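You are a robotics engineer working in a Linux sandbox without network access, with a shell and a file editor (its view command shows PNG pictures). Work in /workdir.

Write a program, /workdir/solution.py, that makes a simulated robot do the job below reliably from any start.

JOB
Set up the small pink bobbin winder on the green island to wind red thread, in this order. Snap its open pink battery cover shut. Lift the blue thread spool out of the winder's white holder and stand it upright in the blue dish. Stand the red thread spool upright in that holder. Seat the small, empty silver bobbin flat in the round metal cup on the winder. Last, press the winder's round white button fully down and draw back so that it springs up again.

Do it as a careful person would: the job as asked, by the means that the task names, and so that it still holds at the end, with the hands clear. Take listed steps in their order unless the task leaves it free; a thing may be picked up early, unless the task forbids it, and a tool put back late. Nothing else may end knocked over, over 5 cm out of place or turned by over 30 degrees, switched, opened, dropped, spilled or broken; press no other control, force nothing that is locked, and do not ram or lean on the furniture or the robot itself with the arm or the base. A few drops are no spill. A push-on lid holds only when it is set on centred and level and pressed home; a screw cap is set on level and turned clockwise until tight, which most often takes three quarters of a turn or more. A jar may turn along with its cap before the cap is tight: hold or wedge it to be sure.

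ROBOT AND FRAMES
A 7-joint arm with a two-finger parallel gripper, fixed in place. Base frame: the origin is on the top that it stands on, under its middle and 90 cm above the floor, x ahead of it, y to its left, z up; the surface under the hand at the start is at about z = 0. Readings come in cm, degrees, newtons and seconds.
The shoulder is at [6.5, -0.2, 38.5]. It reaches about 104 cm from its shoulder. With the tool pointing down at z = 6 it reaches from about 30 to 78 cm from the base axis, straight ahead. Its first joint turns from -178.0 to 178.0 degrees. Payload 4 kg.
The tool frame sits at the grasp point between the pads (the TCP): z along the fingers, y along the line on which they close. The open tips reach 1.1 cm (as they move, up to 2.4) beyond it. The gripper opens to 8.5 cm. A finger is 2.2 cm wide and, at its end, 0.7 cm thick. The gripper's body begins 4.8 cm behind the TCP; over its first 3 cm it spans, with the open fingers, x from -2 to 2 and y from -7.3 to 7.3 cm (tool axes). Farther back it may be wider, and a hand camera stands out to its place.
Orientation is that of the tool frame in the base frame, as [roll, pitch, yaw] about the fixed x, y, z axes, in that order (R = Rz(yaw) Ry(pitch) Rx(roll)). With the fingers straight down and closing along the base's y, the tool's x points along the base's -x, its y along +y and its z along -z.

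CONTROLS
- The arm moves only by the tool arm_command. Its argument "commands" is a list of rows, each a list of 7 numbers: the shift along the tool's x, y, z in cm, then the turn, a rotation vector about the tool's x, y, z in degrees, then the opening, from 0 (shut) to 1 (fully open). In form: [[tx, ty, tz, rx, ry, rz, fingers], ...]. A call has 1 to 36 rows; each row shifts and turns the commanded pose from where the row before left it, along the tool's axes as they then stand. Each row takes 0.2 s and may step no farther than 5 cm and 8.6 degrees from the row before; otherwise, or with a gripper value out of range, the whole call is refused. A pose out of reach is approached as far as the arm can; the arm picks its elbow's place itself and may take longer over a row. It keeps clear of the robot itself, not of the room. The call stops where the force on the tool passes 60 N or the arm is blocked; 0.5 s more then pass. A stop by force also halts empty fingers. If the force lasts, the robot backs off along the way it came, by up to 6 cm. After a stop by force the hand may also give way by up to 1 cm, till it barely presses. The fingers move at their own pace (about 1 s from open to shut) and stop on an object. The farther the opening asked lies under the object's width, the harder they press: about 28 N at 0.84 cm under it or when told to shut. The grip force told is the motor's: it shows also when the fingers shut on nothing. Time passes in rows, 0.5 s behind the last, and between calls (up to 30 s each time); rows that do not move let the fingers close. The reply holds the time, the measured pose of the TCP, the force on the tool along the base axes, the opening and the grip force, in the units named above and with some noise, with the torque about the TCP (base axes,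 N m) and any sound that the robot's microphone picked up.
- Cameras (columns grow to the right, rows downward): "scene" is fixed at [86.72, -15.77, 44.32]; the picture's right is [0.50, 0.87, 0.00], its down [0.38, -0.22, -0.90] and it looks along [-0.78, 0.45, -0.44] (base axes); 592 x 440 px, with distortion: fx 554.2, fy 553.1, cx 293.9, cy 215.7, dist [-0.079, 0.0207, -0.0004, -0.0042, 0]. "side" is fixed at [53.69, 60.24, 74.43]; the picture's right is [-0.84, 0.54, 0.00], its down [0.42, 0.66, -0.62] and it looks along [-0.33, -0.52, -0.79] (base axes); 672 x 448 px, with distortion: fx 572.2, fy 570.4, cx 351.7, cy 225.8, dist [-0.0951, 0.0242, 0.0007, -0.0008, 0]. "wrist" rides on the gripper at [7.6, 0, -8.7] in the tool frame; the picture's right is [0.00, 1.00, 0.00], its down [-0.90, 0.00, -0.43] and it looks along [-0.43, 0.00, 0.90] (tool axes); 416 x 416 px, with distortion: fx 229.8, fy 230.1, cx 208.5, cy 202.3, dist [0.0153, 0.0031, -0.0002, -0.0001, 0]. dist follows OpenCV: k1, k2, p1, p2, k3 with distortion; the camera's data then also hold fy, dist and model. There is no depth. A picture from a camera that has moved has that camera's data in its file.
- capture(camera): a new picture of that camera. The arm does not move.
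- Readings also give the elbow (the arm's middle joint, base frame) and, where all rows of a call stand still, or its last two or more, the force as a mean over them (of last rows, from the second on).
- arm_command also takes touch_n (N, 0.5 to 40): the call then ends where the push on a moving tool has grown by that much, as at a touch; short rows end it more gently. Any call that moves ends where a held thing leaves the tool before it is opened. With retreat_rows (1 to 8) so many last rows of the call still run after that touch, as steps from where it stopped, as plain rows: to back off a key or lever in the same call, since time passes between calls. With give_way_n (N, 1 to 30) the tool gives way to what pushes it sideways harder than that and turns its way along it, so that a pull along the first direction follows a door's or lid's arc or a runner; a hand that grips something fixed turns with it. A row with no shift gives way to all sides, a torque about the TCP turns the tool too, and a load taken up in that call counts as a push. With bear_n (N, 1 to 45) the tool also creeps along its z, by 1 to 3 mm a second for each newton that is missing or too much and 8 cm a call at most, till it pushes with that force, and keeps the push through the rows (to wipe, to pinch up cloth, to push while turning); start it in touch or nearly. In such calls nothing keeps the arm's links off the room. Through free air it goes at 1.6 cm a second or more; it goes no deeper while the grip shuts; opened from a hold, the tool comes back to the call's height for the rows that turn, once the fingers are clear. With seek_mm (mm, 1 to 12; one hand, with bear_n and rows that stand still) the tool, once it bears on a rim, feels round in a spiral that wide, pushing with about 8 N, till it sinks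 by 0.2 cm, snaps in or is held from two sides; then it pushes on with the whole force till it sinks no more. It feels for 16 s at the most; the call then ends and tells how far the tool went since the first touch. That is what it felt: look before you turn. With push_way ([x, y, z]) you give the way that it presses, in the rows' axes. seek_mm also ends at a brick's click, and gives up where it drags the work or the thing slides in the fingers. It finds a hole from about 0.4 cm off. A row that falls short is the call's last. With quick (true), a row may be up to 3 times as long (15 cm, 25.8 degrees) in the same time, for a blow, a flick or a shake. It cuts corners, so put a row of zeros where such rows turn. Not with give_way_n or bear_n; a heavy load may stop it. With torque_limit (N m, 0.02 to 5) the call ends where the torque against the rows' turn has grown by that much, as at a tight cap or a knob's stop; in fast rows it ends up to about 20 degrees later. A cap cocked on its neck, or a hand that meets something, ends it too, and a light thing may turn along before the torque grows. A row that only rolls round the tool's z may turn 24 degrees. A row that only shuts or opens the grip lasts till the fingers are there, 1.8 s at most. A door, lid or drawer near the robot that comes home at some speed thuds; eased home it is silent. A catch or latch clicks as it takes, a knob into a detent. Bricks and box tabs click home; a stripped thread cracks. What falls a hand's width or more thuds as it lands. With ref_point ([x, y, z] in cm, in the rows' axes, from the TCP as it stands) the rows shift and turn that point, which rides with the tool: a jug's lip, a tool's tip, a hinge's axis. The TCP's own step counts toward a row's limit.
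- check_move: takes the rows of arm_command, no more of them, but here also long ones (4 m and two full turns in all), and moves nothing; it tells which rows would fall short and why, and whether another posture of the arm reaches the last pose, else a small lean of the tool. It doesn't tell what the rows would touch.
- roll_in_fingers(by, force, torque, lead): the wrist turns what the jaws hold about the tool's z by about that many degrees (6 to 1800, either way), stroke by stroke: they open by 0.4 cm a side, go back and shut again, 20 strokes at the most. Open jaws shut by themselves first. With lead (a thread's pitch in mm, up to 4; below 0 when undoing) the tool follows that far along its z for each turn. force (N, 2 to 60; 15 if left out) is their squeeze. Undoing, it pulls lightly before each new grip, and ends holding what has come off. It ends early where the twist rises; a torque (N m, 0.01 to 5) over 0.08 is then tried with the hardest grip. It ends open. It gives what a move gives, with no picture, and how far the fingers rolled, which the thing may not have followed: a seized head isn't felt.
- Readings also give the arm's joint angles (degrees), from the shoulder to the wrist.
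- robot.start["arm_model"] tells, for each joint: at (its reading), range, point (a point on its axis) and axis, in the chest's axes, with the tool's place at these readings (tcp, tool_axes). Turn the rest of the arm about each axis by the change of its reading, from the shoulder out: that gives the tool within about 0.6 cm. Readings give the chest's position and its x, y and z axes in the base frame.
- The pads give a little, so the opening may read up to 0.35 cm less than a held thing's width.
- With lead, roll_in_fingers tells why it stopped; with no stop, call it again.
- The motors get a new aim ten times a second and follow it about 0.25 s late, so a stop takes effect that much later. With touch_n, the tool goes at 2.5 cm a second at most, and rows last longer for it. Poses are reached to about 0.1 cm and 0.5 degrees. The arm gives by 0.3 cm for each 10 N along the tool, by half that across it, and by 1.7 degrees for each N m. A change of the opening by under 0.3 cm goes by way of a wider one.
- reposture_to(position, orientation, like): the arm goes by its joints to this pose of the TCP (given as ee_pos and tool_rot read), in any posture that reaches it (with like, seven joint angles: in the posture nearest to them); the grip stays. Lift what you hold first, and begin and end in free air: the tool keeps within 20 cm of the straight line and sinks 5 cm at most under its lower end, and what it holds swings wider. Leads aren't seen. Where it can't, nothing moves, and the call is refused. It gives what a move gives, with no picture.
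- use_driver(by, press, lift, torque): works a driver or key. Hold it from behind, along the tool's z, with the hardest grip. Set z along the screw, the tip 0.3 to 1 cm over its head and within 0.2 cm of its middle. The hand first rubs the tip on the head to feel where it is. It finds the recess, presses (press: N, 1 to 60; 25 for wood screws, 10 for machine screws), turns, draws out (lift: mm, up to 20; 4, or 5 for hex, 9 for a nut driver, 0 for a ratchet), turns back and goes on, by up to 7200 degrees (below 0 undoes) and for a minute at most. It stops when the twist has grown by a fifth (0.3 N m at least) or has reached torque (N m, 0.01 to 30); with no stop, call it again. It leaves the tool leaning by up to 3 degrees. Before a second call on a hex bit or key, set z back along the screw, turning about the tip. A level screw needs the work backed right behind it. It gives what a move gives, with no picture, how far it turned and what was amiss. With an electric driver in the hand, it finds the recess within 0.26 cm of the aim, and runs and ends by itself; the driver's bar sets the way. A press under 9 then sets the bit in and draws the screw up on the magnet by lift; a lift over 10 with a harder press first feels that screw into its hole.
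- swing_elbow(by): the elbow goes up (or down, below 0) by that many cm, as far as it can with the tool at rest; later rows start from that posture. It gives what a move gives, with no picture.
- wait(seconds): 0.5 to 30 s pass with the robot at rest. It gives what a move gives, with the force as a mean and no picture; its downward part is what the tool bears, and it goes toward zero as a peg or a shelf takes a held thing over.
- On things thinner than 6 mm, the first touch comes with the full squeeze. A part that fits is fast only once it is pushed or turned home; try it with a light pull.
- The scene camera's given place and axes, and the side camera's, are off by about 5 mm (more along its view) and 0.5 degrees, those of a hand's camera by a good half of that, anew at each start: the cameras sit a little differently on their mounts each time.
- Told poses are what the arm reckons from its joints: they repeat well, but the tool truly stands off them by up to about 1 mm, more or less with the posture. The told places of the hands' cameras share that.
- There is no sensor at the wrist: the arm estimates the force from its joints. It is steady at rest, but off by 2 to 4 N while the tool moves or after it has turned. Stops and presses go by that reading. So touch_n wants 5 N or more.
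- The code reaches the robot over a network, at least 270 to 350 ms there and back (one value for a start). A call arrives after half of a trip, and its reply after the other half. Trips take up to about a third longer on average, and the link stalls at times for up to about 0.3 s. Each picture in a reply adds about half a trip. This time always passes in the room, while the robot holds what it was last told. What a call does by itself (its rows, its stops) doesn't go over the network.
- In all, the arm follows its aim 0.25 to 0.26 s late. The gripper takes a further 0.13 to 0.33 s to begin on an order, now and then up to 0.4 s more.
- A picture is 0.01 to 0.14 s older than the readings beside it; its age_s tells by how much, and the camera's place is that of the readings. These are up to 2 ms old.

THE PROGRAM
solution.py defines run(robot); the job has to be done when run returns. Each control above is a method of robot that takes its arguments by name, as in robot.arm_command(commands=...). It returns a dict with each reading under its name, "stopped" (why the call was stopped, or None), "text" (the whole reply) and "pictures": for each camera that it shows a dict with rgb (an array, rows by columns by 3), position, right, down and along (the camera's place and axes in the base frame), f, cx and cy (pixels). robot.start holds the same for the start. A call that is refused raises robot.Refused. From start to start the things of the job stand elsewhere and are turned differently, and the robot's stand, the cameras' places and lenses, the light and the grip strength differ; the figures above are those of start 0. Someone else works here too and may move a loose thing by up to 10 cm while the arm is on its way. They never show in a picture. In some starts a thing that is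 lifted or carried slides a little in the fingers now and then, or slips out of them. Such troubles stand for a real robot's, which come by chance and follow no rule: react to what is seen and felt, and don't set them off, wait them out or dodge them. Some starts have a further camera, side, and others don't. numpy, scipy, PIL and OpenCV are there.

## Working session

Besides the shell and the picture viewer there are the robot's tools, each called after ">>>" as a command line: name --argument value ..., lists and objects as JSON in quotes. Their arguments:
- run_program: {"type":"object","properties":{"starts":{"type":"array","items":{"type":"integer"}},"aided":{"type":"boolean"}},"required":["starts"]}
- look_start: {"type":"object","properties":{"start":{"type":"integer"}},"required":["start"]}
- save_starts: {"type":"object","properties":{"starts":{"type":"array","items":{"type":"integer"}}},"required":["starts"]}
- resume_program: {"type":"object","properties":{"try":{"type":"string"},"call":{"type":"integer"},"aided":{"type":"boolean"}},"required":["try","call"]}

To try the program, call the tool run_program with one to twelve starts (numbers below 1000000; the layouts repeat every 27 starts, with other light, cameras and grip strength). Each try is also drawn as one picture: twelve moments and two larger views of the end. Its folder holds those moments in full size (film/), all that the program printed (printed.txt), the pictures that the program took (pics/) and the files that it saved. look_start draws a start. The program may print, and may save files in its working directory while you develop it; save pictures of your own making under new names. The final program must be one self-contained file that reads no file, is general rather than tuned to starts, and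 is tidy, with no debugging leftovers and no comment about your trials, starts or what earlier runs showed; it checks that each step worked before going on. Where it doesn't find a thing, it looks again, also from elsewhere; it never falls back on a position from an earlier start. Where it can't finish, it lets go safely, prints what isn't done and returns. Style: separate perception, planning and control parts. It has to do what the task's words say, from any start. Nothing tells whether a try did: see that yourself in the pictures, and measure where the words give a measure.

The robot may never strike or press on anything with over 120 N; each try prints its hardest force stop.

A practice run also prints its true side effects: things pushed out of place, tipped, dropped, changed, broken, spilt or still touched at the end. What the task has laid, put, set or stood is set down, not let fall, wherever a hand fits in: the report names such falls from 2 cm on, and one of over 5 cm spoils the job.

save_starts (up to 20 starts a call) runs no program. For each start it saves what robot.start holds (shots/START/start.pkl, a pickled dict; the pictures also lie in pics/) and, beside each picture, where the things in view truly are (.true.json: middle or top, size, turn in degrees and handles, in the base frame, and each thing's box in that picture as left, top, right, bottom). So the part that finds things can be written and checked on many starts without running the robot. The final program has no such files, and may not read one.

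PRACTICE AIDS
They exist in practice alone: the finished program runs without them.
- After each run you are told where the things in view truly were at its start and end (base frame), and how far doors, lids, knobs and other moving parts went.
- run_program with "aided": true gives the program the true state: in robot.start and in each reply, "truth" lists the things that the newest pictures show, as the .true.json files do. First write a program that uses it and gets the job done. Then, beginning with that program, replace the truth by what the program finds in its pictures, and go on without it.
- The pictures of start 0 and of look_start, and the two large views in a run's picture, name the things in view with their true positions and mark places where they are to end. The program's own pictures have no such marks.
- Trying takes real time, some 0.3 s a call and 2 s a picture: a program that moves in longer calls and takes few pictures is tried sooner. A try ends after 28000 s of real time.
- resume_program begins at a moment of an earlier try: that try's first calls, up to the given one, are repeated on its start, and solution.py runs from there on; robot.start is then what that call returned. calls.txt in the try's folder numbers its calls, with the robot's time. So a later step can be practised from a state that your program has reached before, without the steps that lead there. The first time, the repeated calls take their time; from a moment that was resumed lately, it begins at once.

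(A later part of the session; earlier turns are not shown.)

View /workdir/dev/a.png

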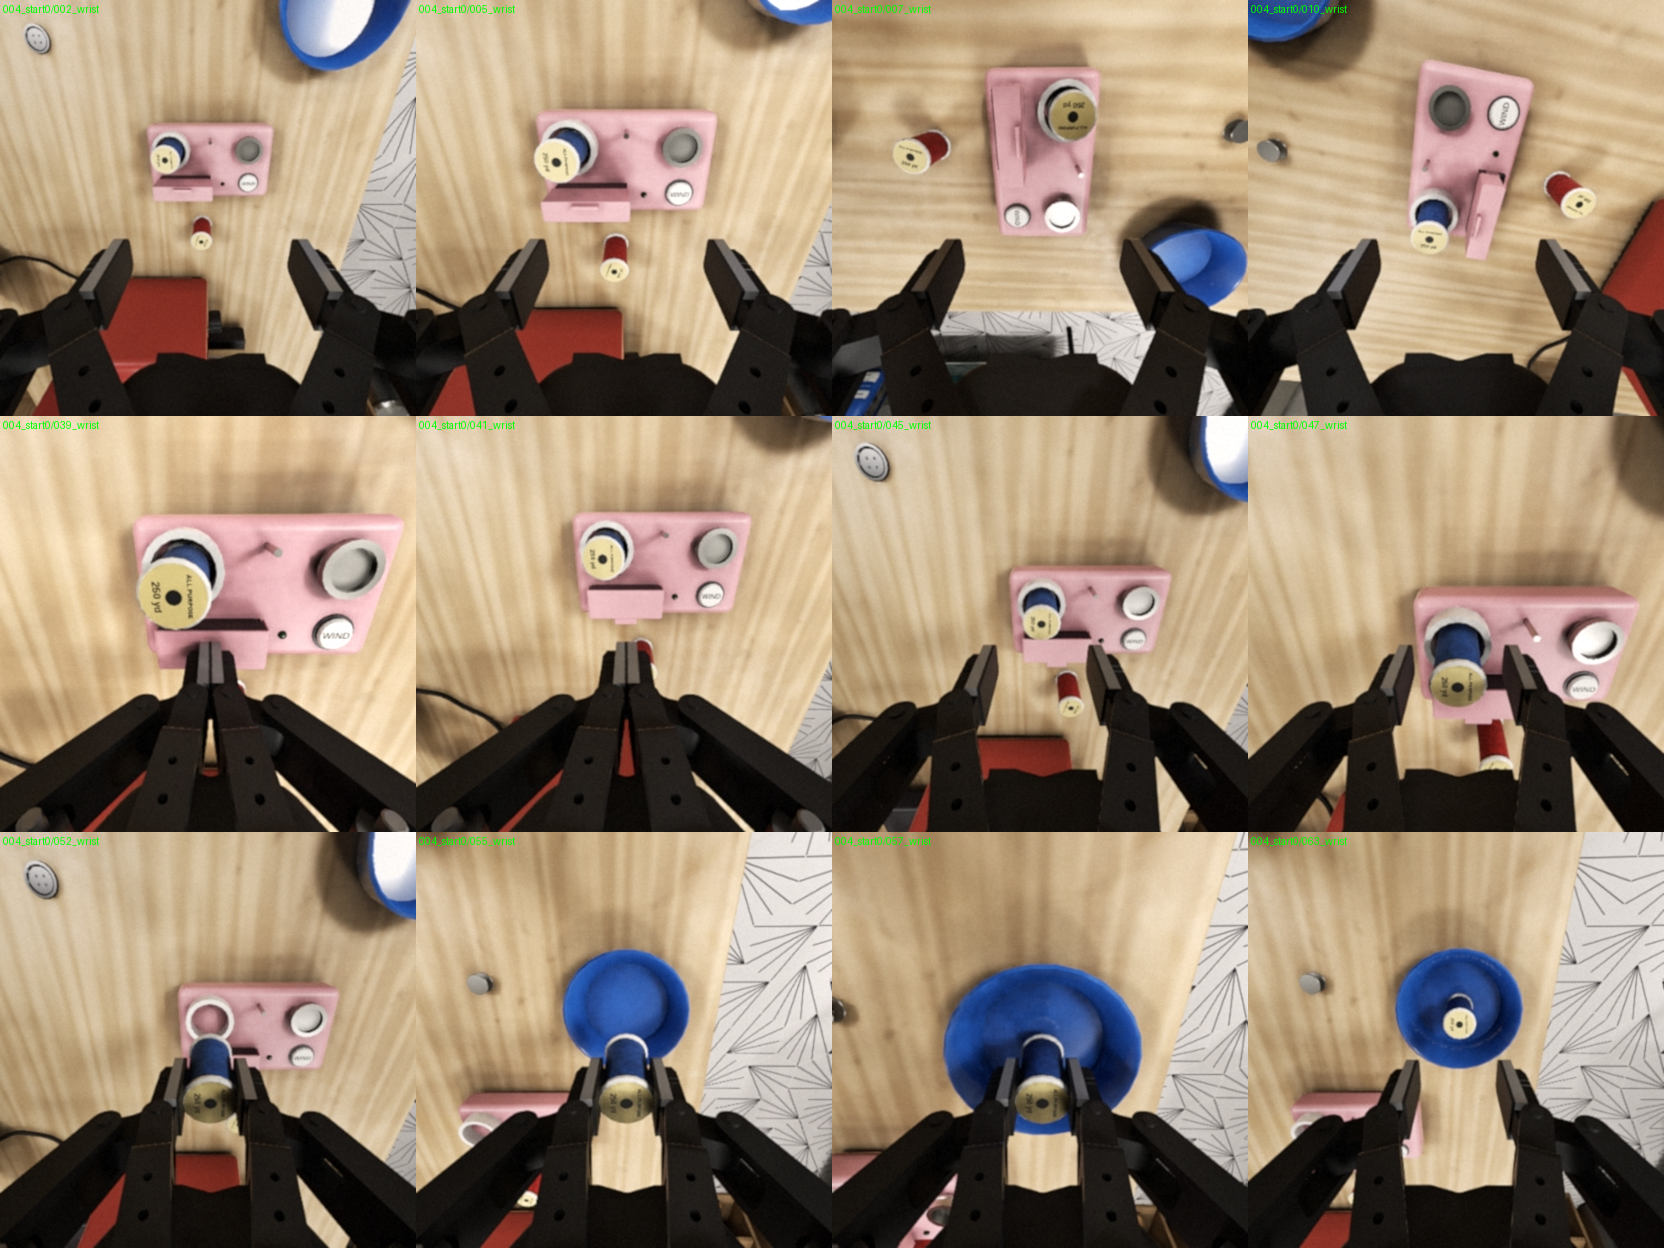

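View /workdir/dev/b.png

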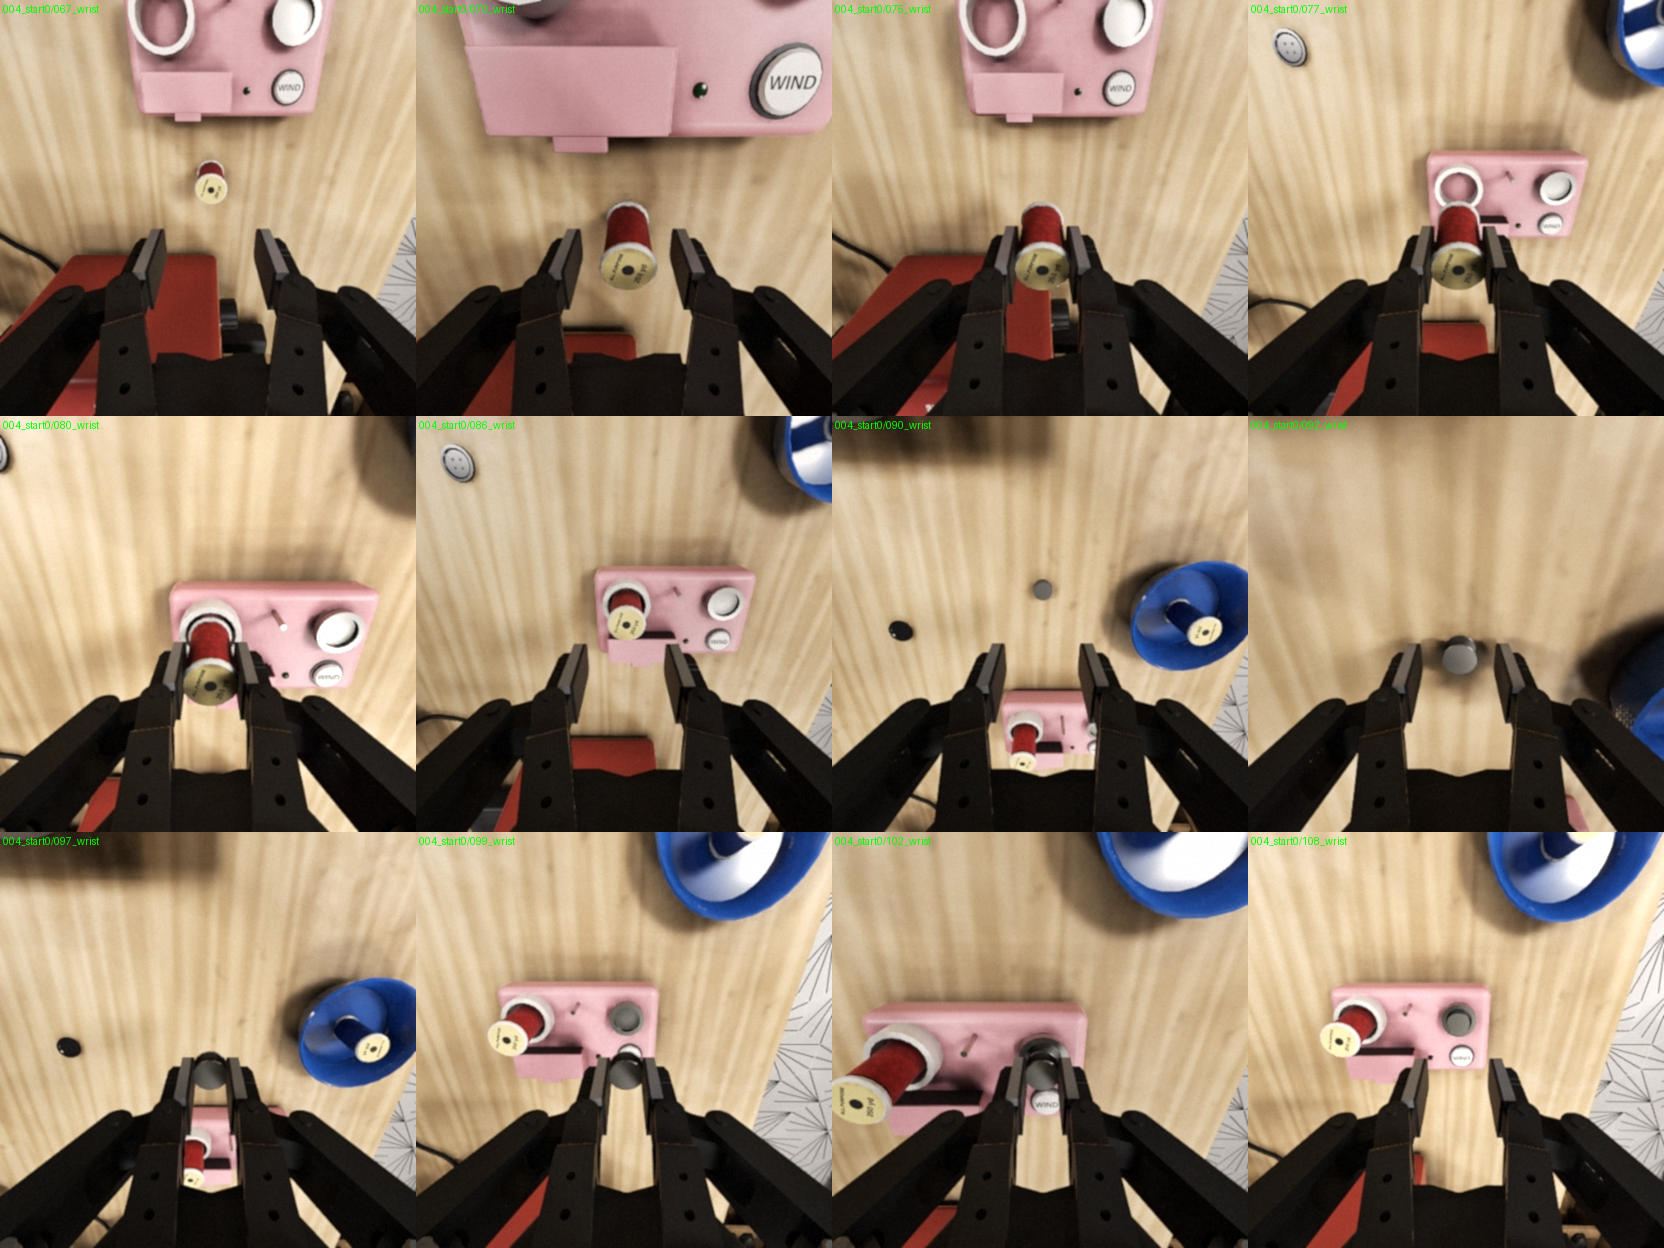

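```bash
cd /workdir; cat > dev/aided1.py <<'E'
import numpy as np, pickle, time
from scipy.spatial.transform import Rotation as Rot
def down(yaw):
    return Rot.from_euler('xyz',[180,0,yaw],degrees=True)
wrap=lambda a:(a+180)%360-180
az=lambda p:np.degrees(np.arctan2(p[1],p[0]-6))
LOG=[]
class Arm:
    def __init__(s,robot):
        s.robot=robot; s.grip=1.0; s.T={}; s.note(robot.start,True)
        j=robot.start['joint angles']; s.yaw=180.0 if j[6]>0 else -180.0
    def note(s,r,sync=False):
        s.r=r; s.pos=np.array(r['ee_pos']); s.rot=Rot.from_euler('xyz',r['tool_rot'],degrees=True)
        if sync or r['stopped'] or np.linalg.norm(s.pos-s.p)>1.5: s.p,s.R=s.pos,s.rot
        s.truth(r)
    def truth(s,r):
        sp=[t for t in r.get('truth',[]) if t['name']=='thread spool']
        for t in r.get('truth',[]):
            n=t['name']
            if n=='thread spool':
                if 'blue' in s.T and 'red' in s.T:
                    d=lambda k:np.linalg.norm(np.array(s.T[k]['centre'])-t['centre'])
                    n=('blue' if t is sp[0] else 'red') if len(sp)==2 and 0 else None
                    if n is None: n='blue' if abs(wrap(t['yaw']-s.T['blue']['yaw']))<0 else None
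                    continue
                n='blue' if t['centre'][2]>4 else 'red'
            s.T[n]=t
        s.sp=[(t['centre'],t['tilt']) for t in sp]
    def path(s,poses,step=3.0,turn=8.0,still=1,tag='',**kw):
        rows=[];p,R=s.p,s.R
        for q,Q in poses:
            q=np.array(q,float); rv=(R.inv()*Q).as_rotvec()
            n=max(1,int(np.ceil(max(np.linalg.norm(q-p)/step,np.degrees(np.linalg.norm(rv))/turn))))
            for i in range(n):
                rows.append([*R.inv().apply((q-p)/n),*np.degrees(rv/n),s.grip]); R=R*Rot.from_rotvec(rv/n)
            p=q
        rows+=[[0]*6+[s.grip]]*still
        s.p,s.R=p,R
        for i in range(0,len(rows),36):
            r=s.robot.arm_command(commands=[[float(x) for x in w] for w in rows[i:i+36]],**kw)
            if r['stopped']: break
        s.note(r)
        print(tag,np.round(p,2),r['t'],r['ee_pos'],'F',r['wrist_force'],r['opening'],(r['stopped'] or '')[:60],r.get('heard',''),[round(a) for a in r['joint angles']],'|',s.sp,s.T['empty bobbin']['centre'],s.T['empty bobbin']['tilt'],s.T['button dish']['centre'],s.T['winder button']['now'])
        return r
    def go(s,q,yaw=None,**kw):
        if yaw is None: return s.path([(q,s.R)],**kw)
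        q=np.array(q,float); yaw=az(q)+wrap(yaw-az(q)); n=int(abs(yaw-s.yaw)//90)+1
        P=[(s.p+(q-s.p)*(i+1)/n,down(s.yaw+(yaw-s.yaw)*(i+1)/n)) for i in range(n)]; s.yaw=yaw
        return s.path(P,**kw)
    def fingers(s,w,tag='grip'):
        s.grip=w/8.5; return s.path([],still=1,tag=tag)
    def shot(s,tag,c='wrist'):
        r=s.robot.capture(camera=c); s.truth(r)
        LOG.append(dict(tag=tag,cam=c,pic=r['pictures'][c],pos=s.r['ee_pos'],rot=s.r['tool_rot'],opening=s.r['opening'],truth=r.get('truth')))
        print('   shot',tag,s.sp,s.T['empty bobbin']['centre'],s.T['button dish']['centre'])
def run(robot):
    try: job(robot)
    finally: pickle.dump(LOG,open('log.pkl','wb'))
def job(robot):
    A=Arm(robot); T=A.T
    ax=np.array(T['winder battery cover']['axis']); v=-ax; u=np.array([v[1],-v[0],0]); z=np.array([0,0,1.])
    c=np.array(T['winder battery cover']['pivot'])-1.4*u+3*v; c[2]=0
    yaw=np.degrees(np.arctan2(u[1],u[0]))
    W=lambda a,b,h: c+a*u+b*v+h*z
    sg=np.sign(A.yaw)
    def view(p,y,h,tag,back=3.0):
        d=np.array([np.cos(np.radians(y)),np.sin(np.radians(y)),0])
        A.go(np.array([p[0],p[1],h])-back*d,y,still=3); A.shot(tag)
    view(c,yaw+sg*90,28,'high')
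    view(c,yaw+sg*90,14,'cal'); view(c,yaw,14,'cal'); view(c,yaw-sg*90,14,'cal')
    Y=yaw+90 if abs(wrap(yaw+90-az(c)))<abs(wrap(yaw-90-az(c))) else yaw-90
    A.go(W(0.1,-1.3,14),Y); A.fingers(0)
    L=2.4
    A.go(W(0.1,-1.3,7.3+L),step=1.5)
    A.path([(W(1.4+2.0*np.sin(a)-0.7,-1.3,5.45+2.0*np.cos(a)+L),A.R) for a in np.radians([0,15,30,45,60,70,80])],step=0.3,tag='arc')
    A.go(W(3.0,-3,6.6+L),step=1); 
    A.go(W(3.0,-3,4.5+L),step=0.1,touch_n=12,tag='press')
    A.go(W(3,-3,15)); A.fingers(8.5); view(c,Y,14,'shut')
    def near(p,guess):
        return min([s for s,t in A.sp],key=lambda s:np.linalg.norm(np.array(s)-guess)) if A.sp else guess
    def pick(get,h,w,tag,y):
        p=get(); view(p,y,24,tag+' far',5); p=get(); A.fingers(w+2.2); A.go([*p[:2],12],y,still=2); A.shot(tag+' hover'); p=get()
        A.go([*p[:2],12],y); A.go([*p[:2],h],step=1.5,still=2); A.shot(tag+' pre')
        A.fingers(0,tag); A.shot(tag+' grip'); A.go([*p[:2],13.5],step=2,still=2); A.shot(tag+' lifted')
    def place(get,h,w,tag,y):
        p=get(); A.go([*p[:2],13.5],y,still=2); A.shot(tag+' hover'); p=get(); A.go([*p[:2],13.5],y); A.go([*p[:2],h+2.2],step=1.5,still=2); A.shot(tag+' pre')
        A.go([*p[:2],h-1.0],step=0.15,touch_n=5,tag=tag); A.fingers(w+1.5); A.go([*p[:2],14],step=1.5,still=2); A.shot(tag+' done')
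    def yawfor(p):
        d=np.array(p)-c
        return yaw+(-100 if d@v>0 else 100)
    pick(lambda:W(-1.8,-4.5,0),8.3,2.9,'blue',Y)
    place(lambda:T['button dish']['centre'],5.1,2.9,'dish',Y)
    red0=np.array(T['red']['centre'])
    pick(lambda:near(None,red0),4.8,2.9,'red',yawfor(red0))
    place(lambda:W(-1.8,-4.5,0),8.4,2.9,'holder',Y)
    pick(lambda:T['empty bobbin']['centre'],2.95,2.0,'bobbin',yawfor(T['empty bobbin']['centre']))
    place(lambda:W(-1.8,4.5,0),7.05,2.0,'cup',Y)
    A.fingers(8.5); view(c,Y,14,'check')
    A.fingers(0)
    A.go(W(2.4,4.8,14)); A.go(W(2.4,4.8,7.2)); A.go(W(2.4,4.8,5.0),step=0.1,touch_n=25,tag='button'); A.shot('pressed')
    A.go(W(2.4,4.8,15)); A.fingers(8.5); view(c,Y,14,'end')
E
cp dev/aided1.py solution.py
```

```text
(no output)
```

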